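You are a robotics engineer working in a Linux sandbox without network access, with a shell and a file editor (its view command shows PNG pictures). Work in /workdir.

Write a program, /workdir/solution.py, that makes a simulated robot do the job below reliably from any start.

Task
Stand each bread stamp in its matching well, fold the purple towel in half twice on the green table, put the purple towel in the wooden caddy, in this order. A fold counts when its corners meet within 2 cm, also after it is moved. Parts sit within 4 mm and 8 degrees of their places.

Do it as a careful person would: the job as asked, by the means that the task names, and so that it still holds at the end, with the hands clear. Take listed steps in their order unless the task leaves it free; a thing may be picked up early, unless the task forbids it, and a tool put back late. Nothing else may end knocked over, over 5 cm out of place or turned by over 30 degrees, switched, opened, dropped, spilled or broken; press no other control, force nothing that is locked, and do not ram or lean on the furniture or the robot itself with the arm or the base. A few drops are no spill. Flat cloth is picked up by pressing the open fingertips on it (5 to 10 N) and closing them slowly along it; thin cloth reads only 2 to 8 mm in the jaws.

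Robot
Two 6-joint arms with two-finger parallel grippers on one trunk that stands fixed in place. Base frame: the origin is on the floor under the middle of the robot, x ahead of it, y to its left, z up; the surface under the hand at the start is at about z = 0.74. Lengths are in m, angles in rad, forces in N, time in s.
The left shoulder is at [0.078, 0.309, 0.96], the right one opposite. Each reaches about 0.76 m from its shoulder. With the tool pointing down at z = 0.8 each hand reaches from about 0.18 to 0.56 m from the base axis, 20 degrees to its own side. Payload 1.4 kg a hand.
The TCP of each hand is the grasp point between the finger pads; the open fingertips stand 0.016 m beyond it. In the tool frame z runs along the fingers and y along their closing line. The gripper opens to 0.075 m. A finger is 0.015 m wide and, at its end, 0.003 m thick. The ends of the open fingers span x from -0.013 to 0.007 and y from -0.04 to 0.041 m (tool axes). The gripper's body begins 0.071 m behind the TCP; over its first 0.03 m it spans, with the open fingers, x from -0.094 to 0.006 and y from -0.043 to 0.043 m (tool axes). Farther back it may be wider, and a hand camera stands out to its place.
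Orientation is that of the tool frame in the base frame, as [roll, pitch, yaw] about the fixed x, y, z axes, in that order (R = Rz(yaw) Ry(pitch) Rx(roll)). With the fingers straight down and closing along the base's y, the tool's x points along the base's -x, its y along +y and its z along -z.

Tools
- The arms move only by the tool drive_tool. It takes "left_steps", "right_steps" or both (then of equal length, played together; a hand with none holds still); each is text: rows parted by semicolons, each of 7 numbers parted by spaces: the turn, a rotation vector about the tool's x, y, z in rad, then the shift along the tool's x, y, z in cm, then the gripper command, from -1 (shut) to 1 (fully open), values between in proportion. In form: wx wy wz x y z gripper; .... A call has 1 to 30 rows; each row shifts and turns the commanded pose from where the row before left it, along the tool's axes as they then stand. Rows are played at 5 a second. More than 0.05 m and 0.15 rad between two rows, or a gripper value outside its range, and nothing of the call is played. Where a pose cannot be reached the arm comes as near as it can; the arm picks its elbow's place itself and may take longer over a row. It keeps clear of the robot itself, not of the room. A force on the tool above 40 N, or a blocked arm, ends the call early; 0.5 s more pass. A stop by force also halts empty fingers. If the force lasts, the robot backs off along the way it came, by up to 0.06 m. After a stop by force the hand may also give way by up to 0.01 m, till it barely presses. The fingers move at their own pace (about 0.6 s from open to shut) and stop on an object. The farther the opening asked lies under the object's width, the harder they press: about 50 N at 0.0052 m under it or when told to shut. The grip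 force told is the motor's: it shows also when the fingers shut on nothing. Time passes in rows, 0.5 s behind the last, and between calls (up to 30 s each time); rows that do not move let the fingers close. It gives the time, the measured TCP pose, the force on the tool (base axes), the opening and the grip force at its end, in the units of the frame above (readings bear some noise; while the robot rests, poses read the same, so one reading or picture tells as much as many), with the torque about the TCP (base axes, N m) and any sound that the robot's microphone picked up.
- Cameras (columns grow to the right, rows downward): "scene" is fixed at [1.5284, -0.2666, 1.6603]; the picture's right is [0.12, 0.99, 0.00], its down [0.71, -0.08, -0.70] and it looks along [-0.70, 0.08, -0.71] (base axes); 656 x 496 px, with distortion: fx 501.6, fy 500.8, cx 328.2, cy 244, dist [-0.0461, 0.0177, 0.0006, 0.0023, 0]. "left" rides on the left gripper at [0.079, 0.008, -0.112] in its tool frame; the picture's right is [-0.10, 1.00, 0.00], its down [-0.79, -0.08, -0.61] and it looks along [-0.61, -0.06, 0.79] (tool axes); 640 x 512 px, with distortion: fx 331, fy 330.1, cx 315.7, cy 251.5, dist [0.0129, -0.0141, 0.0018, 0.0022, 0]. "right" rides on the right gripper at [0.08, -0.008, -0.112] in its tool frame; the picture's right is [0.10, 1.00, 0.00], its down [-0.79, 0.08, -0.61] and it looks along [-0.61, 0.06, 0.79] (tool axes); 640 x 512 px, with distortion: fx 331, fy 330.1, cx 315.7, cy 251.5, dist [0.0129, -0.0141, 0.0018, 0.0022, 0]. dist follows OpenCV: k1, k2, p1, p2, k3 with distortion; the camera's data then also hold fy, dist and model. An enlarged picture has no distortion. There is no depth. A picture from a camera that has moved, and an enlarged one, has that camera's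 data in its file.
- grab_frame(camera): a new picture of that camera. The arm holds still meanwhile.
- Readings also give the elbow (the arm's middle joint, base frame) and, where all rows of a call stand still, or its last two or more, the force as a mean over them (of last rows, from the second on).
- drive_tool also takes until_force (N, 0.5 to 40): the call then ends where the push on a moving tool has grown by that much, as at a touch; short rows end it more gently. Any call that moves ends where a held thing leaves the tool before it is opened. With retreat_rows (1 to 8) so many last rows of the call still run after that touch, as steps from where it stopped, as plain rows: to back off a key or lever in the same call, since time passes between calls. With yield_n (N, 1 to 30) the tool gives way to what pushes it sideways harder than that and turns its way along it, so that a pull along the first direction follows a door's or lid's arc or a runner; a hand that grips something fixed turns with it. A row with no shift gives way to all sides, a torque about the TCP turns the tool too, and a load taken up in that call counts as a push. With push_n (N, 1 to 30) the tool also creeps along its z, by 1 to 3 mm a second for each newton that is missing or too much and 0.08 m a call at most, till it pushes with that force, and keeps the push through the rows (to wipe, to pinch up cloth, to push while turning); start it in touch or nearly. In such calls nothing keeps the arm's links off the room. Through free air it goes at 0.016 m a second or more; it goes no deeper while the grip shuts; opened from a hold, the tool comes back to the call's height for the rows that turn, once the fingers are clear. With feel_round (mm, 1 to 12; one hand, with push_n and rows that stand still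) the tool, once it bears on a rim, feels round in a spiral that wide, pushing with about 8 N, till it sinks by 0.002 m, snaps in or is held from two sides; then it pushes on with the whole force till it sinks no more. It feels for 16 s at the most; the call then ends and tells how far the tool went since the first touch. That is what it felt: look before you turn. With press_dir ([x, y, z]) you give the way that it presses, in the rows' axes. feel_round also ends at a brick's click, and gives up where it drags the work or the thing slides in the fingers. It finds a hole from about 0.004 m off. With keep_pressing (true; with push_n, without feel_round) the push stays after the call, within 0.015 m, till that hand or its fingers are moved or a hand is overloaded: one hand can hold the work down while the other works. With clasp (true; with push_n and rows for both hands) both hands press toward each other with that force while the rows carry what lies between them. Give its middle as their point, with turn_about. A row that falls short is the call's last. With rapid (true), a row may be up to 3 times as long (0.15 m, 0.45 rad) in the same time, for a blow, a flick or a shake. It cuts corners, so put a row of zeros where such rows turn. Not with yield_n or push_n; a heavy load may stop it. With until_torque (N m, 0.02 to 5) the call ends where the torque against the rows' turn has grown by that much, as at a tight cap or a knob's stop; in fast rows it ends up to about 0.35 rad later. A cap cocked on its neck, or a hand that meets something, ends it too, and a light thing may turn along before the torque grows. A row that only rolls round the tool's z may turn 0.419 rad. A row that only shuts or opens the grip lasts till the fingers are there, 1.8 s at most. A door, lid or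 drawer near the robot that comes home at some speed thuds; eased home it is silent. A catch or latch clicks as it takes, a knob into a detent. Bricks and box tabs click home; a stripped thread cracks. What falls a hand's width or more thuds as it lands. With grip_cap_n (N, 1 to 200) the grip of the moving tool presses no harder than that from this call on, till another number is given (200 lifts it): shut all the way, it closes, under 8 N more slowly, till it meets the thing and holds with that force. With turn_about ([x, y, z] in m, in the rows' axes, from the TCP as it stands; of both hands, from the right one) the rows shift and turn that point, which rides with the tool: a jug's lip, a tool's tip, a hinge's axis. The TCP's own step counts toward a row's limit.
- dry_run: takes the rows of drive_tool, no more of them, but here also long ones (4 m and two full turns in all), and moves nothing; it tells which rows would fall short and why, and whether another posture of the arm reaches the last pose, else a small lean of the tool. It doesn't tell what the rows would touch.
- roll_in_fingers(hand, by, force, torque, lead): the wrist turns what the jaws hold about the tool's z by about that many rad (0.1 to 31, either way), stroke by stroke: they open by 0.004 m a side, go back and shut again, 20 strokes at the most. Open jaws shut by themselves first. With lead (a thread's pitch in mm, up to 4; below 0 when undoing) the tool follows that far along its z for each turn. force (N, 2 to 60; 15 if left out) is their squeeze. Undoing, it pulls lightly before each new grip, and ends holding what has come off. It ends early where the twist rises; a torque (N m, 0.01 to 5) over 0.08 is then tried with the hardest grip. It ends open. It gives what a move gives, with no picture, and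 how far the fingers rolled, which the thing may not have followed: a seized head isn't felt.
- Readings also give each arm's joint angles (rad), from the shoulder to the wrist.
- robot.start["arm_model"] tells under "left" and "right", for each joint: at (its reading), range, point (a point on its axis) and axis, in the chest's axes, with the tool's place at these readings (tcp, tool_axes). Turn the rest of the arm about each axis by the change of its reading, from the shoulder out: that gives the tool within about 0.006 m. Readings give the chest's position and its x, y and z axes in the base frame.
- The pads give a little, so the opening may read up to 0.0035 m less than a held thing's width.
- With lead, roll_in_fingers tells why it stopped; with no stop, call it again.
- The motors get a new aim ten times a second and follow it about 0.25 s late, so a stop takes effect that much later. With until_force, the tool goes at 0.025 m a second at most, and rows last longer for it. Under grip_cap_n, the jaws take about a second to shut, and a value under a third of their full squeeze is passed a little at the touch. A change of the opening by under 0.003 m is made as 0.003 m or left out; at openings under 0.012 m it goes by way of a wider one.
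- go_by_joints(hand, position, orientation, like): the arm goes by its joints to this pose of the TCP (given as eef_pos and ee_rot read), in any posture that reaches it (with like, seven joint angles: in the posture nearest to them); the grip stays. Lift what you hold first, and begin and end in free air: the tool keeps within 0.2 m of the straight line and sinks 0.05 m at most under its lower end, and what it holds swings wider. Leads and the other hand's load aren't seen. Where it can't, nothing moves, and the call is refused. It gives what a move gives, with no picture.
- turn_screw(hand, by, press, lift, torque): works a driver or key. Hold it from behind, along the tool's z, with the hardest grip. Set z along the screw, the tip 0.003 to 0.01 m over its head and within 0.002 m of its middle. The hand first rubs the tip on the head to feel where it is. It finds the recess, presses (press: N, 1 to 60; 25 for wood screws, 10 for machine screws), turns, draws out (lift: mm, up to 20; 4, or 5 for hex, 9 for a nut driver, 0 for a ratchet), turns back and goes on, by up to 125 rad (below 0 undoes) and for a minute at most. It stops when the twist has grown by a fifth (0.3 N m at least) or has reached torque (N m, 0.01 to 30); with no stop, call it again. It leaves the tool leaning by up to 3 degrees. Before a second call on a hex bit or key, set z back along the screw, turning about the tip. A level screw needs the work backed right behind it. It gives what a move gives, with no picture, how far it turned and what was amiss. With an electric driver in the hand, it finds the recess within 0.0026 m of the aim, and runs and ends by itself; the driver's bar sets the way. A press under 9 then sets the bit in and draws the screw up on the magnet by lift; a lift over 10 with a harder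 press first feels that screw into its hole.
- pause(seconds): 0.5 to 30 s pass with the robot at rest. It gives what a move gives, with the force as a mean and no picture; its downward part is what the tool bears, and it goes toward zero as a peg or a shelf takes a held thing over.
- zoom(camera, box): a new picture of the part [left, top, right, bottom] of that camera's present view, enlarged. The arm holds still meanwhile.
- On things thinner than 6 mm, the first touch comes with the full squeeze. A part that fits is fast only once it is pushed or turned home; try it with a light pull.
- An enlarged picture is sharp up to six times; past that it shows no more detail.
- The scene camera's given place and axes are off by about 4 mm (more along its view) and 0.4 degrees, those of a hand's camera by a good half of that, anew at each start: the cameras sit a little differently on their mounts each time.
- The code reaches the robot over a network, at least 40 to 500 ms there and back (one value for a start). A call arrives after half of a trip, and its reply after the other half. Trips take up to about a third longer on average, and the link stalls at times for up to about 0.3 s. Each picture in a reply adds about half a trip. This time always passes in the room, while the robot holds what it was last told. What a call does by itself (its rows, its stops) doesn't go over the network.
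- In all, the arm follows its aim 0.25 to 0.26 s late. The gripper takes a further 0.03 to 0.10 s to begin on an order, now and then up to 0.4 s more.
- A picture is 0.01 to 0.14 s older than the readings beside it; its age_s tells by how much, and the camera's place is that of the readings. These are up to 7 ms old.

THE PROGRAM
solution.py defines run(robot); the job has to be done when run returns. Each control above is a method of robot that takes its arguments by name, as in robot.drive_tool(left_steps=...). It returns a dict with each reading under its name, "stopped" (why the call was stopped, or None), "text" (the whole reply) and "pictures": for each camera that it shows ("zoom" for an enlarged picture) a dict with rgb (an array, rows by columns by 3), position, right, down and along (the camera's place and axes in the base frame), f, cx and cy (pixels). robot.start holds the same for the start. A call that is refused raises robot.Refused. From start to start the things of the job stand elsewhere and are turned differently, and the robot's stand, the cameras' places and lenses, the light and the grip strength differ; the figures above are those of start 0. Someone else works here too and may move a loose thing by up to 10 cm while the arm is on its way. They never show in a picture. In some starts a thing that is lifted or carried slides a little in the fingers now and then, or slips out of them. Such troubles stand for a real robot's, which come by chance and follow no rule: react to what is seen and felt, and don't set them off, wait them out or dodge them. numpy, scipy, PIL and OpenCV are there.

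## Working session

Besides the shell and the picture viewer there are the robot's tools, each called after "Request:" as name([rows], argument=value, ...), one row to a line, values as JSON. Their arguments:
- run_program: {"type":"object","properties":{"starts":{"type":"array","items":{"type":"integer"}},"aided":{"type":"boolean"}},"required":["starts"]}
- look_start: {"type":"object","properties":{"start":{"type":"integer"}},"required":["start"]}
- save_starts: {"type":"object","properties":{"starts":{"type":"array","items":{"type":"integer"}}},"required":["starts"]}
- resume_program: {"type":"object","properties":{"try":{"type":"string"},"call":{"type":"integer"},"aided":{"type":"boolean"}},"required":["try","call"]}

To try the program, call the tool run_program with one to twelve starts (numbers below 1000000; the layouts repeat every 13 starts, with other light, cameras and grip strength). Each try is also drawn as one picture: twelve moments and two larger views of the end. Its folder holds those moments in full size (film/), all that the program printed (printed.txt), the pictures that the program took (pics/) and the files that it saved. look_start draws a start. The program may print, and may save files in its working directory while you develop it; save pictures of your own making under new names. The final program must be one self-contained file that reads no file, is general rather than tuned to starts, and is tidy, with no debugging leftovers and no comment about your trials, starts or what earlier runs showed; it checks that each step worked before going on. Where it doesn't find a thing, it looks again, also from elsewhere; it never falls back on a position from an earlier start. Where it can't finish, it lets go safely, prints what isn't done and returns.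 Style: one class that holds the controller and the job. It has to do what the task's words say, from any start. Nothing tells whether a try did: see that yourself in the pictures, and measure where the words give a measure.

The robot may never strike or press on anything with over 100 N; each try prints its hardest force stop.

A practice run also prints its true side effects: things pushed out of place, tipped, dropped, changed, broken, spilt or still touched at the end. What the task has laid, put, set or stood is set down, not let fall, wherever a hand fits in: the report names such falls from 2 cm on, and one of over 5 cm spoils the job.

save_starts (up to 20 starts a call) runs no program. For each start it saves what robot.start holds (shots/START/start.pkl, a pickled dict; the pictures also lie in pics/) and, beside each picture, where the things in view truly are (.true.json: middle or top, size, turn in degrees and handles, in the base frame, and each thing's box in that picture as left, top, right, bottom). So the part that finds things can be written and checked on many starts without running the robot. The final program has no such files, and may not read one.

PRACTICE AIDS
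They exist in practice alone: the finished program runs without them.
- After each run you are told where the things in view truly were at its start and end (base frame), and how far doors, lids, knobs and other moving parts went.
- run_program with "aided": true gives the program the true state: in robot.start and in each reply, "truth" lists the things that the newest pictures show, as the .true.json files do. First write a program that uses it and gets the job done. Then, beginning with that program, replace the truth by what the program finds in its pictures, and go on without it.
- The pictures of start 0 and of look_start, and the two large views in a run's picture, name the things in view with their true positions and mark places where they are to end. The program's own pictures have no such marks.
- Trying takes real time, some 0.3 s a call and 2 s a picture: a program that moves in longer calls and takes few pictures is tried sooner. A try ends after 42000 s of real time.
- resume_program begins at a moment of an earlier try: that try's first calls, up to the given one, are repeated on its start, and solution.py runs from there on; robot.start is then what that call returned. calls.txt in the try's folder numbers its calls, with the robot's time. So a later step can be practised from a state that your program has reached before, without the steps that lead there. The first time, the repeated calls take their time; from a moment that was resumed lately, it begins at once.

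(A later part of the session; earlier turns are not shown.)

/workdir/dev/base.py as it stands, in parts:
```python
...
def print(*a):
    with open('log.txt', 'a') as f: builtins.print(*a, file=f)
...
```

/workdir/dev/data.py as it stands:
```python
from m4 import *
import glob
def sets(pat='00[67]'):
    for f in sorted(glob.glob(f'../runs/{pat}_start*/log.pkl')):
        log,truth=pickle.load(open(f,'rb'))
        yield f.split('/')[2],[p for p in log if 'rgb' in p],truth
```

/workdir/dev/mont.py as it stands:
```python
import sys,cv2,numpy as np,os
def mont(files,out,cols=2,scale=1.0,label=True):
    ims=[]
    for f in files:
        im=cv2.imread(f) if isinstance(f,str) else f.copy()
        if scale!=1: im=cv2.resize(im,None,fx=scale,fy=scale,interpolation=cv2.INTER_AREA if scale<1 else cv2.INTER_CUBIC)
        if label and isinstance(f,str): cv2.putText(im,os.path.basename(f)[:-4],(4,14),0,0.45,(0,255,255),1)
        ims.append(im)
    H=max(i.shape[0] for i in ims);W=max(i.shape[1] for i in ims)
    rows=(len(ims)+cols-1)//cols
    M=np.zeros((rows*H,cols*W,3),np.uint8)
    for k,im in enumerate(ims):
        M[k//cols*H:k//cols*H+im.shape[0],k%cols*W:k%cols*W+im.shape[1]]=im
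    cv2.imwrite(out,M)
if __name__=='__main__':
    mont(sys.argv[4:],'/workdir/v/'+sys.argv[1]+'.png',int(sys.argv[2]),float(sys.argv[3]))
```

```bash
cd /workdir; cat dev/m8.py; cat dev/m9.py; cat solution.py | tail -n 80; ls runs
```

```text
from data import *
from base import fk,ik,SIDE
import builtins;print=builtins.print
poses=pickle.load(open('poses.pkl','rb'))
def sagtorque(h,q):
    eps=1e-5;out=[]
    def U(q):
        p,R=fk(h,q);s=SIDE[h]
        e=0.264*np.cos(q[1]);a=q[1]+q[2]-np.pi/2;w=e-0.245*np.sin(a)+0.06*np.cos(a)
        return 9.81*(1.0*e/2+0.9*(e+w)/2+0.5*w+0.9*((p+R@[-0.04,0,-0.11])[2]-.96))
    return np.array([-(U(q+eps*d)-U(q))/eps for d in np.eye(6)])
for name,pics,truth in sets('006'):
  for h in('left','right'):
    D=[]
    for i,p in enumerate(pics):
        if p['hand']==h and (name,i) in poses and poses[name,i][2]>0.5*poses[name,i][3]:
            v=view_of(p);p0,R0=p['pose'];q=ik(h,p0,R0)[0];pf,Rf=fk(h,q)
            D.append((q,Rf.T@v.R,Rf.T@(v.t-pf),*poses[name,i],sagtorque(h,q)))
    for mode in ('off','off+sag','off+sag+mount'):
        def res(x,raw=False):
            out=[]
            for q,Rc,tc,R,t,_,_,cov,tau in D:
                p,A=fk(h,q+x[:6]+(x[6:12]*tau if 'sag' in mode else 0))
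                m=x[12:18] if 'mount' in mode else np.zeros(6)
                d=np.r_[Rot.from_matrix(R.T@A@Rc@rotv(m[:3])).as_rotvec(),p+A@(tc+m[3:])-t+x[18:21]]
                out.append(d if raw else np.linalg.cholesky(np.linalg.inv(cov+np.diag([.001]*3+[.0003]*3)**2)).T@d)
            return np.array(out) if raw else np.r_[np.concatenate(out),x[:6]/.05,x[6:12]/.02,x[12:15]/.004,x[15:18]/.002,x[18:21]/.0005]
        s=least_squares(res,np.zeros(21),loss='soft_l1');x=s.x;r=res(x,True)
        print(name,h,len(D),mode,'cost %.0f'%s.cost,'off',np.degrees(x[:6]).round(1),'sag',(x[6:12]*1000).round(1),'mnt',(x[12:18]*1000).round(1),'rms',np.degrees(r[:,:3].std(0)).round(2),(r[:,3:].std(0)*1000).round(1))
from data import *
poses=pickle.load(open('poses.pkl','rb'))
rng=np.random.default_rng(0)
S={k:[] for k in range(10)}
def inpoly(P,C):
    m=np.ones(len(P),bool)
    for i in range(4):
        a,b=C[i,:2],C[(i+1)%4,:2];n=np.array([-(b-a)[1],(b-a)[0]]);n/=np.linalg.norm(n)
        if n@(C.mean(0)[:2]-a)<0:n=-n
        m&=(P[:,:2]-a)@n>0.03
    return m
for name,pics,truth in sets():
    B=truth_bodies(truth);T={t['name']:t for t in truth}
    tc=np.array(T['green table']['top']);lying=[np.array(t['centre']) for t in truth if 'bread' in t['name'] and t['tilt']]
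    C=np.array([t for t in truth if t['name']=='purple towel'][0]['own_corners'])
    for i,p in enumerate(pics):
        if p['hand']=='scene' or (name[:3]=='007' and i==5 and 0): continue
        v=view_of(p);hand=p['hand']!='zoom'
        if (name,i) in poses and poses[name,i][2]>200:
            v.R,v.t=poses[name,i][:2];okfit=True
        elif not hand: okfit=False
        else: continue
        import copy;B=truth_bodies(truth)
        if okfit:
          for j in range(2,len(B)):
            b=B[j]
            def put(x): b.t=np.array(x)
            fit_body([v],B,j,put,b.t.copy(),np.array([.003,.003,.001]),(6,3))
        uv=rng.random((40000,2))*[630,195 if hand else 480]+4
        if hand: uv=np.vstack([uv,rng.random((6000,2))*[140,150]+[250,195]])
        d,lab,who=cast(v,uv,B);m=lab>=0
        c=sample(v.img,uv[:30000][None])[0];c=np.vstack([c,sample(v.img,uv[30000:][None])[0]])
        P=v.t+rays(v,uv)*d[:,None]
        for dd in ([2,0],[-2,0],[0,2],[0,-2]): m&=cast(v,uv+dd,B)[1]==lab
        for q in lying: m&=np.linalg.norm((P-q)[:,:2],axis=1)>.09
        l=np.log(c+6);F=np.c_[l[:,0]-l[:,1],l[:,2]-l[:,1],l[:,1]]
        tw=inpoly(P,C)&(lab==TABLE)&(P[:,1]>tc[1]-.57)&(P[:,0]>tc[0]-.37)
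        S[PURPLE].append(F[tw&(F[:,0]>.2)&(F[:,1]>.15)][:150])
        if not okfit: continue
        tab=(abs(P[:,0]-tc[0])<.37)&(abs(P[:,1]-tc[1])<.57)&(P[:,0]<.72)&(P[:,1]>C[:,1].max()+.03)&(F[:,0]<0)
        for k in range(8):
            mm=m&(lab==k)&(tab if k==TABLE else True)
            if k==WOOD: S[k].append(F[mm&(who==0)][:150]);S[k].append(F[mm&(who>1)][:150])
            elif k<5: S[k].append(F[mm&(who==0)][:100]);S[k].append(F[mm&(who>1)][:100])
            else: S[k].append(F[mm][:200])
        if hand:
            uv=np.vstack([rng.random((100,2))*[280,70]+[200,430],rng.random((50,2))*[60,70]+[165,310],rng.random((50,2))*[60,70]+[430,290]]);l=np.log(sample(v.img,uv[None])[0]+6)
            S[GREY].append(np.c_[l[:,0]-l[:,1],l[:,2]-l[:,1],l[:,1]])
S={k:np.vstack(x) for k,x in S.items()};pickle.dump(S,open('colours.pkl','wb'))
cols=[(0,0,255),(0,255,255),(255,255,255),(0,255,0),(255,80,0),(0,110,200),(150,190,100),(180,220,255),(90,90,90),(200,0,200)]
ims=[]
for (i,j,o,sc) in ((0,1,(180,130),(150,-150)),(0,2,(180,950),(150,-160)),(1,2,(320,950),(150,-160))):
    im=np.zeros((500,460,3),np.uint8)
    for k in (5,6,7,8,9,0,1,2,3,4):
        for f in S[k][rng.permutation(len(S[k]))[:2500]]: cv2.circle(im,(int(o[0]+f[i]*sc[0]),int(o[1]+f[j]*sc[1])),0,cols[k])
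    ims.append(im)
mont(ims,'../v/a.png',3,1);print({k:len(x) for k,x in S.items()})
        s.grip = {h: float(np.clip(s.last[h + '_width'] / 0.0375 - 1, -1, 1)) for h in (L, R_)}
        s.cmd = {h: s.pose(h) for h in (L, R_)}
    def pose(s, h):
        return np.array(s.last[h + '_eef_pos']), Rot.from_euler('xyz', s.last[h + '_ee_rot']).as_matrix()
    def q(s, h): return np.array(s.last[h + '_joint angles'])[[0, 1, 3, 4, 5, 6]]
    def path(s, paths, step=0.04, turn=0.12, quiet=False, **kw):
        """paths: hand -> list of (p, R, grip) of equal length"""
        dense = {h: [] for h in paths}
        cur = {h: (*s.cmd[h], s.grip[h]) for h in paths}
        for k in range(len(next(iter(paths.values())))):
            n = 1; goal = {}
            for h in paths:
                p, R, g, *more = paths[h][k]
                goal[h] = (cur[h][0] if p is None else np.array(p, float), cur[h][1] if R is None else R, cur[h][2] if g is None else g)
                rv = Rot.from_matrix(cur[h][1].T @ goal[h][1]).as_rotvec()
                n = int(max(n, *more, np.ceil(np.linalg.norm(goal[h][0] - cur[h][0]) / step), np.ceil(np.linalg.norm(rv) / turn)))
            for h in paths:
                rv = Rot.from_matrix(cur[h][1].T @ goal[h][1]).as_rotvec()
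                for i in range(1, n + 1):
                    dense[h].append((cur[h][0] + (goal[h][0] - cur[h][0]) * i / n, cur[h][1] @ Rot.from_rotvec(rv * i / n).as_matrix(), cur[h][2] + (goal[h][2] - cur[h][2]) * i / n))
                cur[h] = goal[h]
        N = len(next(iter(dense.values())))
        for h in paths:
            bad = [k for k, (p, R, g) in enumerate(dense[h]) if not ok(h, p, R)]
            if bad: print('  UNREACH', h, bad, ik(h, *dense[h][bad[0]][:2]))
        for a in range(0, N, 30):
            args = {}
            for h in paths:
                rows = []; p0, R0 = s.cmd[h]
                for p, R, g in dense[h][a:a + 30]:
                    rows.append('%.5f %.5f %.5f %.4f %.4f %.4f %.3f' % (*Rot.from_matrix(R0.T @ R).as_rotvec(), *(R0.T @ (p - p0) * 100), g))
                    p0, R0 = p, R
                s.cmd[h] = (p0, R0); s.grip[h] = g
                args[h + '_steps'] = ';'.join(rows)
            s.last = s.r.drive_tool(**args, **kw)
            if extra(s.last): print('  TEXT', extra(s.last), [k for k in s.last if not k.startswith(('left_', 'right_', 'chest', 'clock'))])
            if s.last['stopped']: break
        for h in paths:
            if not quiet: s.show(h)
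        return s.last
    def show(s, h):
        p, R = s.cmd[h]; pm, Rm = s.pose(h)
        print(h[0], 't', s.last['clock'], pm, 'err', ((pm - p) * 1000).round(1), np.degrees(Rot.from_matrix(Rm @ R.T).as_rotvec()).round(1), 'dq', ((s.q(h) - ik(h, p, R)[0]) * 1000).round(), 'F', s.last[h + '_force'], 'w', s.last[h + '_width'], s.last[h + '_grip_force'], s.last['stopped'] or '')
    def move(s, h, p=None, R=None, grip=None, n=1, **kw):
        return s.path({h: [(p, R, grip, n)]}, **kw)
    def rel(s, h, d, grip=None, n=1, **kw):
        return s.move(h, s.cmd[h][0] + d, None, grip, n, **kw)
    def grab(s, h):
        p = s.r.grab_frame(camera=h)['pictures'][h]
        p = dict(p, q=s.q(h), pose=s.pose(h), cmd=s.cmd[h], hand=h); s.log.append(p); return p
    def rebase(s, h): s.cmd[h] = s.pose(h)
    def zoom(s, P, w):
        sc = s.r.start['pictures'].get('scene') or s.scene
        u, v = project(sc, P)[0]; w = w * sc['f'] / np.linalg.norm(sc['position'] - P)
        box = [int(max(0, u - w / 2)), int(max(0, v - w * .38)), int(min(656, u + w / 2)), int(min(496, v + w * .38))]
        return s.r.zoom(camera='scene', box=box)
def things(r): return {t['name'] + ('_top' if 'top' in t else ''): t for t in r['truth']}
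def extra(r): return [l for l in r['text'].split('\n') if not l.startswith(('left_', 'right_', 'chest', 'clock', 'left joints', 'right joints'))]
def start_no():
    import os
    return int(os.getcwd().split('start')[-1].split('_')[0])
def unit(v): v = np.array(v, float); return v / np.linalg.norm(v)
def gr(w): return w / 0.0375 - 1
def towel(r, tag=''):
    t = things(r).get('purple towel')
    if t is None: print('no towel'); return None
    C = np.array(t['own_corners']); D = np.linalg.norm(C[:, None] - C[None], axis=2)
    print('TOWEL', tag, C.round(3).tolist(), 'd01,02,03,12,13,23', (D[np.triu_indices(4, 1)] * 1000).round(), 'top', t['top_z'], 'open', t['lies_open'])
    return C

def run(robot):
    b = Bot(robot)
    c = np.array(things(robot.start)['wooden caddy']['centre'])
    for h in ('scene', L, R_): b.log.append(dict(robot.start['pictures'][h], hand=h, **({} if h == 'scene' else dict(q=b.q(h), pose=b.pose(h)))))
    b.path({L: [([0.25, 0.55, 1.05], tool_rot(0.3, 0.4), None)], R_: [([0.22, -0.3, 1.08], tool_rot(0, 0.4), None)]})
    for P, w in ((c + [0.04, 0.15, 0.02], 0.7), (c + [0.04, 0.27, 0.03], 0.45), (c + [0, -0.5, 0], 0.75)):
        b.log.append(dict(b.zoom(P, w)['pictures']['zoom'], hand='zoom'))
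    for p, R in (([c[0] - 0.09, c[1] + 0.24, 0.97], tool_rot(0.0, 0.1)), ([c[0] + 0.08, c[1] + 0.17, 0.96], tool_rot(0, 0.35)), ([c[0] - 0.1, c[1] + 0.03, 0.93], tool_rot(0.7, 0.2))):
        b.move(L, p, R, step=0.048, turn=0.145); b.grab(L)
    pickle.dump((b.log, robot.start['truth']), open('log.pkl', 'wb'))
002_start6
003_start0
004_start1
005_start1
005_start14
005_start27
005_start40
006_start1
006_start15
006_start9
007_start0
007_start10
007_start11
007_start12
007_start19
007_start2
007_start3
007_start4
007_start5
007_start6
007_start7
007_start8
```

```bash
cd /workdir; python dev/mont.py a 4 0.7 shots/{0,1,2,3,4,5,6,7,8,9,10,11}/pics/000_scene.png; ls shots/0 shots/0/pics; cat shots/0/pics/000_scene.true.json | head -c 3500
```

```text
shots/0:
pics
start.pkl

shots/0/pics:
000_left.json
000_left.png
000_left.true.json
000_right.json
000_right.png
000_right.true.json
000_scene.json
000_scene.png
000_scene.true.json
{"time_s": 0.0, "things": [{"name": "wooden caddy", "centre": [0.476, 0.097, 0.755], "size": [0.28, 0.29, 0.03], "yaw": 89.0, "tilt": 0, "foot_top_z": [0.74, 0.77], "box": [354, 160, 475, 242]}, {"name": "smallest bread stamp", "centre": [0.487, 0.3, 0.796], "size": [0.028, 0.028, 0.092], "yaw": 90.0, "tilt": 0, "foot_top_z": [0.75, 0.842], "box": [477, 169, 493, 199]}, {"name": "small bread stamp", "centre": [0.647, 0.314, 0.796], "size": [0.034, 0.034, 0.092], "yaw": 8.0, "tilt": 0, "foot_top_z": [0.75, 0.842], "box": [500, 207, 520, 239]}, {"name": "medium bread stamp", "centre": [0.314, 0.441, 0.757], "size": [0.04, 0.04, 0.092], "yaw": -160.0, "tilt": 97, "foot_top_z": [0.724, 0.79], "box": [491, 150, 520, 163]}, {"name": "large bread stamp", "centre": [0.426, 0.3, 0.796], "size": [0.047, 0.047, 0.092], "yaw": 90.0, "tilt": 0, "foot_top_z":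 [0.75, 0.842], "box": [466, 157, 485, 188]}, {"name": "largest bread stamp", "centre": [0.559, 0.333, 0.796], "size": [0.054, 0.054, 0.092], "yaw": -11.0, "tilt": 0, "foot_top_z": [0.75, 0.842], "box": [492, 185, 514, 218]}, {"name": "purple towel", "centre": [0.459, -0.414, 0.74], "corners": [[0.262, -0.606, 0.741], [0.573, -0.655, 0.715], [0.664, -0.215, 0.741], [0.353, -0.155, 0.742]], "top_z": 0.744, "own_corners": [[0.664, -0.215, 0.741], [0.353, -0.155, 0.742], [0.262, -0.606, 0.741], [0.573, -0.655, 0.715]], "lies_open": 1.0, "box": [136, 174, 317, 260]}, {"name": "green table", "top": [0.67, -0.03, 0.74], "size": [1.18, 0.78], "yaw": 90.0}, {"name": "wooden caddy", "top": [0.476, 0.061, 0.748], "size": [0.192, 0.276], "yaw": 89.0}, {"name": "stamp board", "centre": [0.49, 0.3, 0.745], "size": [0.08, 0.32, 0.01], "yaw": 90.0, "tilt": 0, "foot_top_z": [0.74, 0.75], "box": [451, 163, 516, 240]}]}
```

View /workdir/v/a.png

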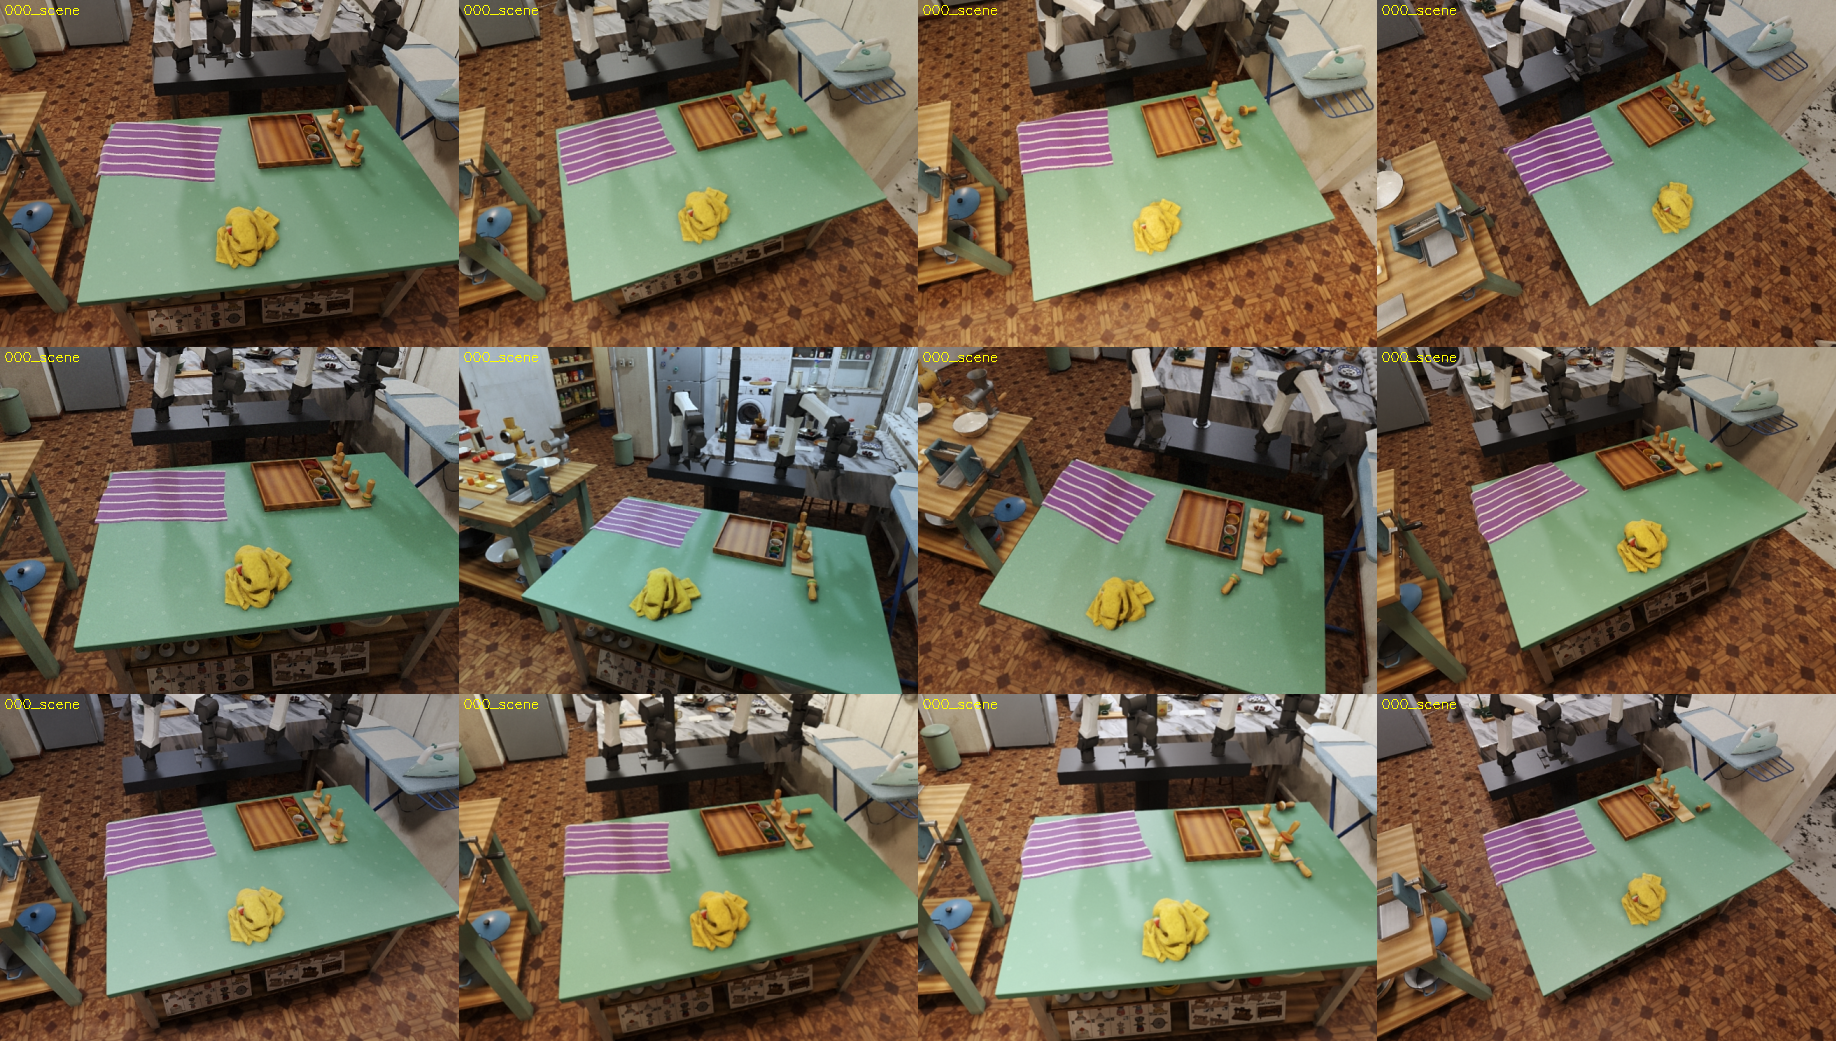

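```bash
cd /workdir; ls runs/005_start1 runs/005_start1/pics runs/005_start1/film runs/004_start1/pics; cat runs/005_start1/calls.txt | cut -c1-200 | head -40; cat runs/005_start1/printed.txt | cut -c1-220 | head -40
```

```text
runs/004_start1/pics:
000_left.json
000_left.png
000_right.json
000_right.png
000_scene.json
000_scene.png
050_zoom.json
050_zoom.png
053_zoom.json
053_zoom.png
054_right.json
054_right.png
056_zoom.json
056_zoom.png
057_right.json
057_right.png
060_zoom.json
060_zoom.png

runs/005_start1:
calls.txt
film
film.png
pics
printed.txt
solution.py

runs/005_start1/film:
00_0s.png
01_5s.png
02_5s.png
03_18s.png
04_18s.png
05_26s.png
06_26s.png
07_31s.png
08_31s.png
09_37s.png
10_37s.png
11_38s.png

runs/005_start1/pics:
000_left.json
000_left.png
000_right.json
000_right.png
000_scene.json
000_scene.png
005_zoom.json
005_zoom.png
007_left.json
007_left.png
008_right.json
008_right.png
011_zoom.json
011_zoom.png
014_zoom.json
014_zoom.png
016_zoom.json
016_zoom.png
019_zoom.json
019_zoom.png
1 5.1 s drive_tool
2 18.1 s drive_tool
3 18.6 s zoom
4 20.4 s drive_tool
5 20.9 s grab_frame
6 21.7 s grab_frame
7 25.5 s drive_tool
8 26.0 s zoom
9 30.6 s drive_tool
10 31.2 s zoom
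11 32.8 s drive_tool
12 33.3 s zoom
13 36.5 s drive_tool
14 37.1 s zoom
TOWEL  [[0.595, -0.039, 0.741], [0.278, -0.057, 0.742], [0.301, -0.518, 0.741], [0.618, -0.5, 0.741]] d01,02,03,12,13,23 [318. 562. 462. 462. 558. 318.] top 0.742 open 1.0
l t 5.1 [ 0.294  -0.0813  0.7682] err [ 0.8 -1.1  3.2] [-0.1  0.1 -0.2] dq [  0.   1. -16.  15.  -4.  -4.] F [-1.4, 1.2, 1.0] w 0.0359 0.1 
r t 5.1 [ 0.3141 -0.4938  0.7674] err [ 0.3 -0.6  2.4] [-0.2 -0.   0.1] dq [ 2. -6. -4.  6.  3. -0.] F [0.2, 0.6, 1.3] w 0.0354 0.0 
l t 18.1 [ 0.296  -0.086   0.7599] err [ 2.8 -5.8 -5.1] [-1.3 -0.1 -0. ] dq [ -2.  16. -11. -25. -12.  -2.] F [1.2, 0.9, 9.4] w 0.0034 10.8 
r t 18.1 [ 0.3155 -0.4988  0.7568] err [ 1.7 -5.6 -8.2] [-1.4 -0.1 -0. ] dq [ -2.  24.   0. -39.  19.  -0.] F [-0.7, 0.8, 10.8] w 0.0018 3.5 
l t 20.4 [ 0.2914 -0.0807  0.7821] err [ -4.6   5.3 -37.8] [1.2 0.9 0.1] dq [  2.  50.  65. -91.  -0.   2.] F [0.3, 0.3, -2.0] w 0.0026 7.6 stopped in row 4 (right hand): the held thing left the tool; the commanded pose 
r t 20.4 [ 0.312  -0.4955  0.7932] err [ -3.5   3.3 -23.6] [ 0.8  0.9 -0. ] dq [  1.  54.  29. -63.  -3.   1.] F [1.3, -0.2, -2.2] w 0.001 0.1 stopped in row 4 (right hand): the held thing left the tool; the commanded po
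l t 25.5 [ 0.3297 -0.078   1.0761] err [-0.3  1.  -1.9] [ 0.2  0.3 -0.3] dq [-1. -5. 14. -4. -4. -4.] F [5.4, -4.5, 2.6] w 0.0026 7.7 
r t 25.5 [ 0.3304 -0.4506  1.0758] err [ 0.4  0.4 -2.2] [-0.1  0.2 -0.2] dq [ 5. -2. 10. -9.  7.  7.] F [-1.1, 3.0, -3.3] w 0.001 0.2 
TOWEL hang [[0.288, -0.041, 0.826], [0.334, -0.08, 1.044], [0.204, -0.23, 0.706], [0.493, -0.329, 0.741]] d01,02,03,12,13,23 [226. 239. 364. 392. 423. 307.] top 1.076 open 0.46
l t 30.6 [ 0.4956 -0.0803  0.9047] err [ 0.6 -1.3  4.7] [-0.  -0.3  0.2] dq [  2.  16. -50.  28.   5.   3.] F [-2.1, 0.2, 1.2] w 0.0026 7.6 
r t 30.6 [ 0.4934 -0.4504  0.9007] err [-1.6  0.6  0.7] [0.3 0.2 0. ] dq [-2. -3.  2.  7. -3. -2.] F [-3.9, 1.4, -1.3] w 0.001 0.0 
TOWEL laid [[0.368, -0.073, 0.741], [0.5, -0.081, 0.872], [0.24, -0.223, 0.676], [0.492, -0.33, 0.741]] d01,02,03,12,13,23 [186. 208. 285. 355. 281. 281.] top 0.904 open 0.46
l t 32.8 [ 0.4986 -0.0807  0.9027] err [ 55.6  -1.7 143.7] [-16.4 -20.2   0. ] dq [ -59. -320.   99. -233.   -7.  -56.] F [-4.2, 2.9, -0.3] w 0.0026 7.5 
r t 32.8 [ 0.5106 -0.4515  0.898 ] err [ 67.6  -0.5 139. ] [  0.  -26.2  -0. ] dq [  -9. -346.   39. -127. -152.   24.] F [-5.0, 1.6, -0.4] w 0.001 0.1 
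TOWEL down [[0.368, -0.073, 0.741], [0.503, -0.082, 0.87], [0.242, -0.223, 0.676], [0.492, -0.33, 0.741]] d01,02,03,12,13,23 [187. 206. 285. 354. 280. 280.] top 0.902 open 0.46
l t 36.5 [ 0.3853 -0.0276  1.0638] err [ -7.7  51.4 104.8] [-16.8 -19.9  -0.3] dq [ -48. -750.  921. -632.   26.  -66.] F [2.7, -2.8, 2.4] w 0.0356 0.0 
r t 36.5 [ 0.3815 -0.4516  1.0554] err [-11.5  -0.6  96.4] [ -0.2 -25.7   0.1] dq [-117. -382.  155. -167. -229.  -35.] F [0.6, 0.3, -1.4] w 0.0359 0.0 
TOWEL released [[0.368, -0.074, 0.741], [0.5, -0.104, 0.761], [0.24, -0.225, 0.675], [0.492, -0.33, 0.741]] d01,02,03,12,13,23 [137. 209. 284. 299. 227. 281.] top 0.813 open 0.48
```

```bash
cd /workdir; python dev/mont.py a 3 0.85 runs/005_start1/pics/{005_zoom,007_left,008_right}.png runs/004_start1/pics/{050_zoom,053_zoom,054_right,056_zoom,057_right,060_zoom}.png
```

```text
(no output)
```

View /workdir/v/a.png

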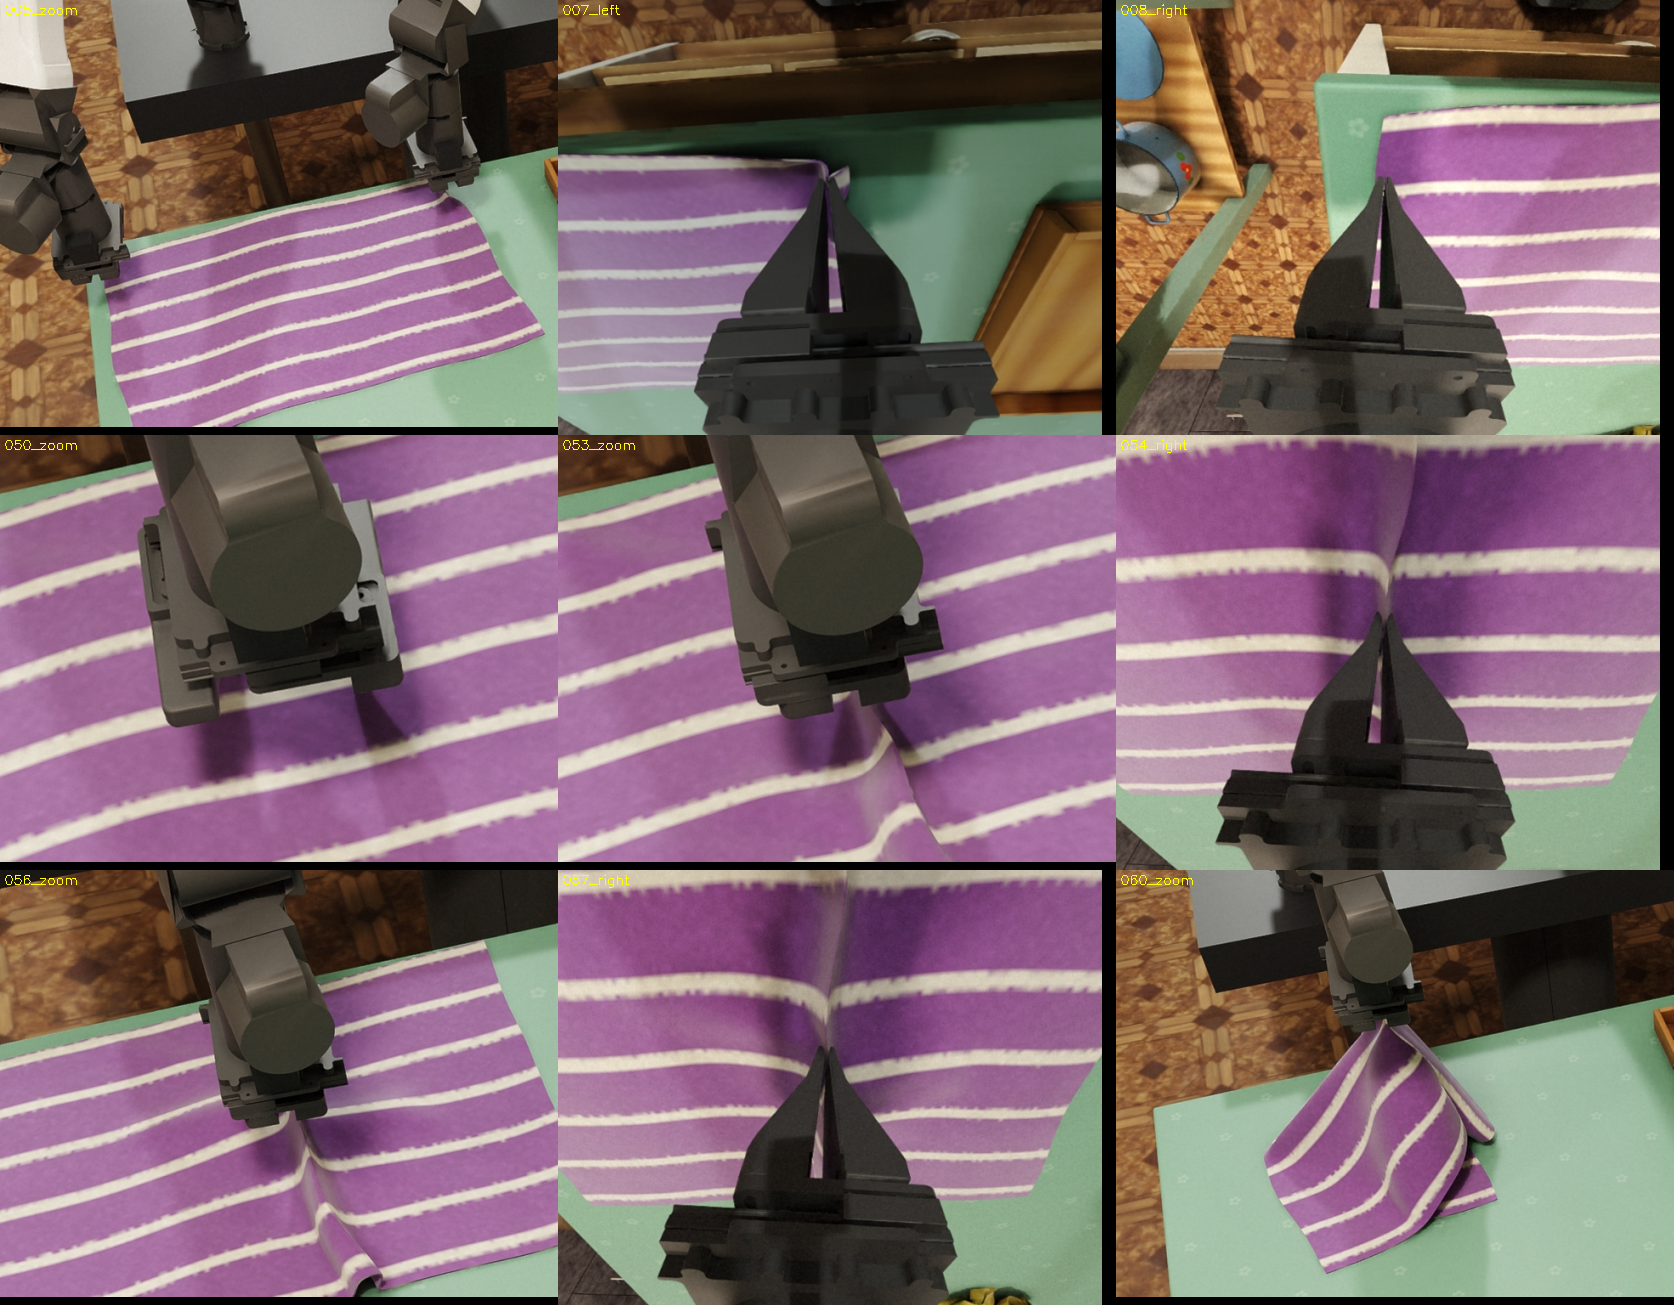

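```bash
cd /workdir/dev; cat > m10.py <<'EOF'
from util import *
S=pickle.load(open('colours.pkl','rb'))
names='RED YELLOW WHITE GREEN BLUE WOOD TABLE BOARD GREY PURPLE'.split()
def fit(X):
    w=np.ones(len(X))
    for _ in range(20):
        m=np.average(X,0,w);C=np.cov((X-m).T,aweights=w);d=np.einsum('ij,jk,ik->i',X-m,np.linalg.inv(C),X-m);w=(d<12)*1.+1e-9
    return m,C
M={k:fit(S[k]) for k in S}
T=[]
for k,(m,C) in M.items():
    # l ; a|l ; b|l,a
    sl=np.sqrt(C[2,2]);ka=C[0,2]/C[2,2];sa=np.sqrt(C[0,0]-ka*C[0,2])
    kb=np.linalg.solve(C[np.ix_([2,0],[2,0])],C[[2,0],1]);sb=np.sqrt(C[1,1]-kb@C[[2,0],1])
    print(names[k].ljust(7),len(S[k]),'m',m.round(2),'sl %.2f ka %.2f sa %.3f kb'%(sl,ka,sa),kb.round(2),'sb %.3f'%sb,'sd',np.sqrt(np.diag(C)).round(3))
def conf(f):
    for k in S:
        L=f(S[k]);print(names[k].ljust(7),(np.bincount(L.argmax(0),minlength=10)/len(S[k])*100).round().astype(int))
def full(X,nu=8):
    return np.stack([-(nu+3)/2*np.log1p(np.einsum('ij,jk,ik->i',X-m,np.linalg.inv(C),X-m)/nu)-.5*np.linalg.slogdet(C)[1] for m,C in M.values()])
conf(full)
print();conf(lambda X:np.stack([-5.5*np.log1p((((X-m)**2)/np.diag(C)).sum(1)/8)-.5*np.log(np.diag(C)).sum() for m,C in M.values()]))
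EOF
python m10.py
```

```text
RED     9672 m [ 1.3  -0.37  3.48] sl 0.36 ka -0.25 sa 0.121 kb [ 0.08 -0.09] sb 0.095 sd [0.151 0.102 0.363]
YELLOW  10223 m [ 0.42 -1.43  4.52] sl 0.38 ka -0.28 sa 0.060 kb [-0.38 -1.64] sb 0.169 sd [0.124 0.198 0.38 ]
WHITE   9724 m [ 0.11 -0.18  4.89] sl 0.29 ka -0.16 sa 0.043 kb [-0.   -1.04] sb 0.042 sd [0.062 0.077 0.288]
GREEN   7949 m [-0.67 -0.85  4.24] sl 0.39 ka -0.19 sa 0.158 kb [0.05 0.16] sb 0.094 sd [0.173 0.098 0.389]
BLUE    6767 m [-0.37  0.34  3.81] sl 0.37 ka -0.12 sa 0.150 kb [-0.07 -0.52] sb 0.051 sd [0.157 0.093 0.372]
WOOD    29415 m [ 0.38 -0.67  4.71] sl 0.33 ka -0.33 sa 0.054 kb [-0.1  -1.12] sb 0.155 sd [0.122 0.19  0.329]
TABLE   20600 m [-0.25 -0.23  5.02] sl 0.22 ka 0.27 sa 0.057 kb [0.2 0. ] sb 0.046 sd [0.081 0.063 0.219]
BOARD   20043 m [ 0.15 -0.37  5.12] sl 0.16 ka -0.22 sa 0.032 kb [ 0.1  -1.57] sb 0.042 sd [0.048 0.098 0.164]
GREY    14600 m [ 0.06 -0.13  3.65] sl 0.39 ka 0.01 sa 0.053 kb [ 0.05 -0.06] sb 0.075 sd [0.053 0.078 0.392]
PURPLE  3794 m [0.39 0.36 4.69] sl 0.20 ka -0.50 sa 0.056 kb [-0.19  0.59] sb 0.041 sd [0.115 0.111 0.202]
RED     [99  0  0  0  0  0  0  0  0  0]
YELLOW  [ 0 94  0  0  0  6  0  0  0  0]
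WHITE   [ 0  0 93  0  0  2  0  3  2  0]
GREEN   [ 0  0  0 99  0  0  1  0  0  0]
BLUE    [ 0  0  0  0 95  0  0  0  4  0]
WOOD    [ 0  2  3  0  0 89  0  6  0  0]
TABLE   [ 0  0  0  1  0  0 98  0  1  0]
BOARD   [ 0  0  5  0  0  7  0 87  0  0]
GREY    [ 0  0  5  0  0  0  0  0 94  0]
PURPLE  [  0   0   0   0   0   0   0   0   0 100]

RED     [98  0  0  0  0  2  0  0  0  0]
YELLOW  [ 0 91  0  0  0  8  0  0  0  0]
WHITE   [ 0  0 85  0  0  8  0  6  1  0]
GREEN   [ 0  0  0 98  0  0  1  0  0  0]
BLUE    [ 0  0  0  0 94  0  0  0  6  0]
WOOD    [ 1  2  1  0  0 82  0 14  0  0]
TABLE   [ 0  0  0  0  0  0 99  0  1  0]
BOARD   [ 0  0 10  0  0 17  0 72  0  0]
GREY    [ 0  0  6  0  0  0  0  0 93  0]
PURPLE  [  0   0   0   0   0   0   0   0   0 100]
```

```bash
cd /workdir/dev; cat > m11.py <<'EOF'
from util import *
for s in list(range(13))+[14,15]:
    T=json.load(open(f'../shots/{s}/pics/000_scene.true.json'))['things']
    t=[x for x in T if x['name']=='green table'][0];c=[x for x in T if x['name']=='wooden caddy' and 'centre' in x][0];w=[x for x in T if x['name']=='purple towel'][0]
    print(s,'near %.3f right %.3f yaw %.0f'%(t['top'][0]-.39,t['top'][1]-.59,t['yaw']),'caddy',c['centre'][:2],'towel',' '.join('(%.2f,%.2f%s)'%(p[0],p[1],'' if p[2]>.738 else ',%d'%((p[2]-.74)*1000)) for p in w['own_corners']))
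EOF
python m11.py; cat ../runs/005_start1/solution.py | tail -32
```

```text
0 near 0.280 right -0.620 yaw 90 caddy [0.476, 0.097] towel (0.66,-0.21) (0.35,-0.15) (0.26,-0.61) (0.57,-0.66,-25)
1 near 0.280 right -0.520 yaw 90 caddy [0.47, 0.19] towel (0.59,-0.04) (0.28,-0.06) (0.30,-0.52) (0.62,-0.50)
2 near 0.280 right -0.520 yaw 90 caddy [0.47, 0.19] towel (0.60,-0.14) (0.28,-0.10) (0.25,-0.53,-50) (0.54,-0.54,-64)
3 near 0.330 right -0.470 yaw 90 caddy [0.52, 0.24] towel (0.66,-0.09) (0.34,-0.04) (0.29,-0.50,-27) (0.59,-0.49,-60)
4 near 0.280 right -0.520 yaw 90 caddy [0.47, 0.19] towel (0.64,-0.09) (0.33,-0.06) (0.28,-0.51) (0.59,-0.55)
5 near 0.330 right -0.470 yaw 90 caddy [0.52, 0.24] towel (0.68,-0.04) (0.36,-0.04) (0.35,-0.50,-6) (0.67,-0.50,-10)
6 near 0.280 right -0.570 yaw 90 caddy [0.47, 0.14] towel (0.68,-0.19) (0.37,-0.11) (0.26,-0.56) (0.57,-0.60,-47)
7 near 0.280 right -0.520 yaw 90 caddy [0.471, 0.199] towel (0.55,-0.07) (0.24,-0.15,-14) (0.34,-0.55,-60) (0.65,-0.53)
8 near 0.280 right -0.520 yaw 90 caddy [0.47, 0.19] towel (0.60,-0.10) (0.28,-0.10) (0.29,-0.55,-29) (0.60,-0.55,-23)
9 near 0.330 right -0.520 yaw 90 caddy [0.52, 0.19] towel (0.71,-0.14) (0.40,-0.09) (0.32,-0.55,-10) (0.63,-0.54,-64)
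10 near 0.330 right -0.520 yaw 90 caddy [0.52, 0.19] towel (0.63,-0.06) (0.32,-0.11) (0.38,-0.55,-27) (0.70,-0.52)
11 near 0.330 right -0.520 yaw 90 caddy [0.52, 0.19] towel (0.66,-0.10) (0.34,-0.07) (0.31,-0.53) (0.62,-0.55,-10)
12 near 0.280 right -0.570 yaw 90 caddy [0.47, 0.14] towel (0.58,-0.15) (0.27,-0.21) (0.36,-0.59,-76) (0.67,-0.60,-12)
14 near 0.280 right -0.520 yaw 90 caddy [0.47, 0.19] towel (0.59,-0.04) (0.28,-0.06) (0.30,-0.52) (0.62,-0.50)
15 near 0.280 right -0.520 yaw 90 caddy [0.47, 0.19] towel (0.60,-0.14) (0.28,-0.10) (0.25,-0.53,-50) (0.54,-0.54,-64)
def run(robot):
    b = Bot(robot); v = start_no() // 13
    C = towel(robot.start)
    FL, NL, NR, FR = C
    ex = unit(FL - NL); ey = unit(NL - NR); Z = np.array([0, 0, 1.])
    az, inx, iny, w = [((0, 0), 0.014, 0.024, 0.036), ((-np.pi / 2, -np.pi / 2), 0.024, 0.014, 0.036), ((-np.pi / 4, np.pi / 4), 0.024, 0.024, 0.036), ((-np.pi / 2, -np.pi / 2), 0.017, 0.014, 0.022)][v]
    P = {L: NL + ex * inx - ey * iny, R_: NR + ex * inx + ey * iny}
    Rs = {L: tool_rot(az[0], 0), R_: tool_rot(az[1], 0)}
    for h in P: P[h][2] = 0.765
    b.path({h: [(P[h] + Z * 0.15, Rs[h], gr(w)), (P[h] + Z * 0.02, None, None), (P[h], None, None, 2)] for h in P})
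    b.path({h: [(None, None, None, 7), (None, None, -1, 3)] for h in P}, push_n=7)
    b.zoom(np.array([0.33, -0.28, 0.78]), 0.7)
    for h in P: b.rebase(h)
    b.path({h: [(b.cmd[h][0] + Z * 0.06, None, None, 4)] for h in P})
    for h in P: b.rebase(h); robot.grab_frame(camera=h)
    span = 0.46 - 2 * iny - (w if v == 0 else 0.7 * w if v == 2 else 0) - 0.004
    yc = -0.265; x0 = 0.33; Wd = 0.317 - inx - (w / 2 if v in (1, 3) else 0)
    def at(x, z, tilt=0.0):
        return {h: (np.array([x, yc + SIDE[h] * span / 2, z + 0.755]), Rot.from_rotvec(tilt * np.array([0, -1, 0.]) if h == R_ else tilt * np.array([-0.64, -0.77, 0.])).as_matrix() @ Rs[h], None) for h in P}
    def go(pts, **kw):
        pts = [at(*p) for p in pts]
        b.path({h: [p[h] for p in pts] for h in P}, **kw)
    go([(x0 + 0.02, 0.15, 0.1), (x0, Wd + 0.02, 0.45)], step=0.025)
    towel(b.zoom(np.array([0.35, -0.28, 0.88]), 0.8), 'hang')
    go([(x0 + 0.01, Wd, 0.45), (x0 + 0.165, Wd - 0.158, 0.45)], step=0.015)
    C = towel(b.zoom(np.array([0.4, -0.28, 0.8]), 0.8), 'laid')
    xe = (C[0][0] + C[3][0]) / 2
    r = Wd - 0.158
    go([(xe + 0.158 - r * np.sin(a), r * np.cos(a) * 0.9 + 0.004, 0.45 * np.cos(a)) for a in np.linspace(0.2, np.pi / 2, 8)], step=0.02)
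    towel(b.zoom(np.array([0.4, -0.28, 0.76]), 0.65), 'down')
    b.path({h: [(None, None, gr(w), 1), (b.cmd[h][0] + Z * 0.04, None, None, 3), (b.cmd[h][0] + Z * 0.2 + [-0.05, 0, 0], Rot.from_rotvec([0, -0.2, 0]).as_matrix() @ Rs[h], None)] for h in P})
    towel(b.zoom(np.array([0.4, -0.28, 0.76]), 0.65), 'released')
```

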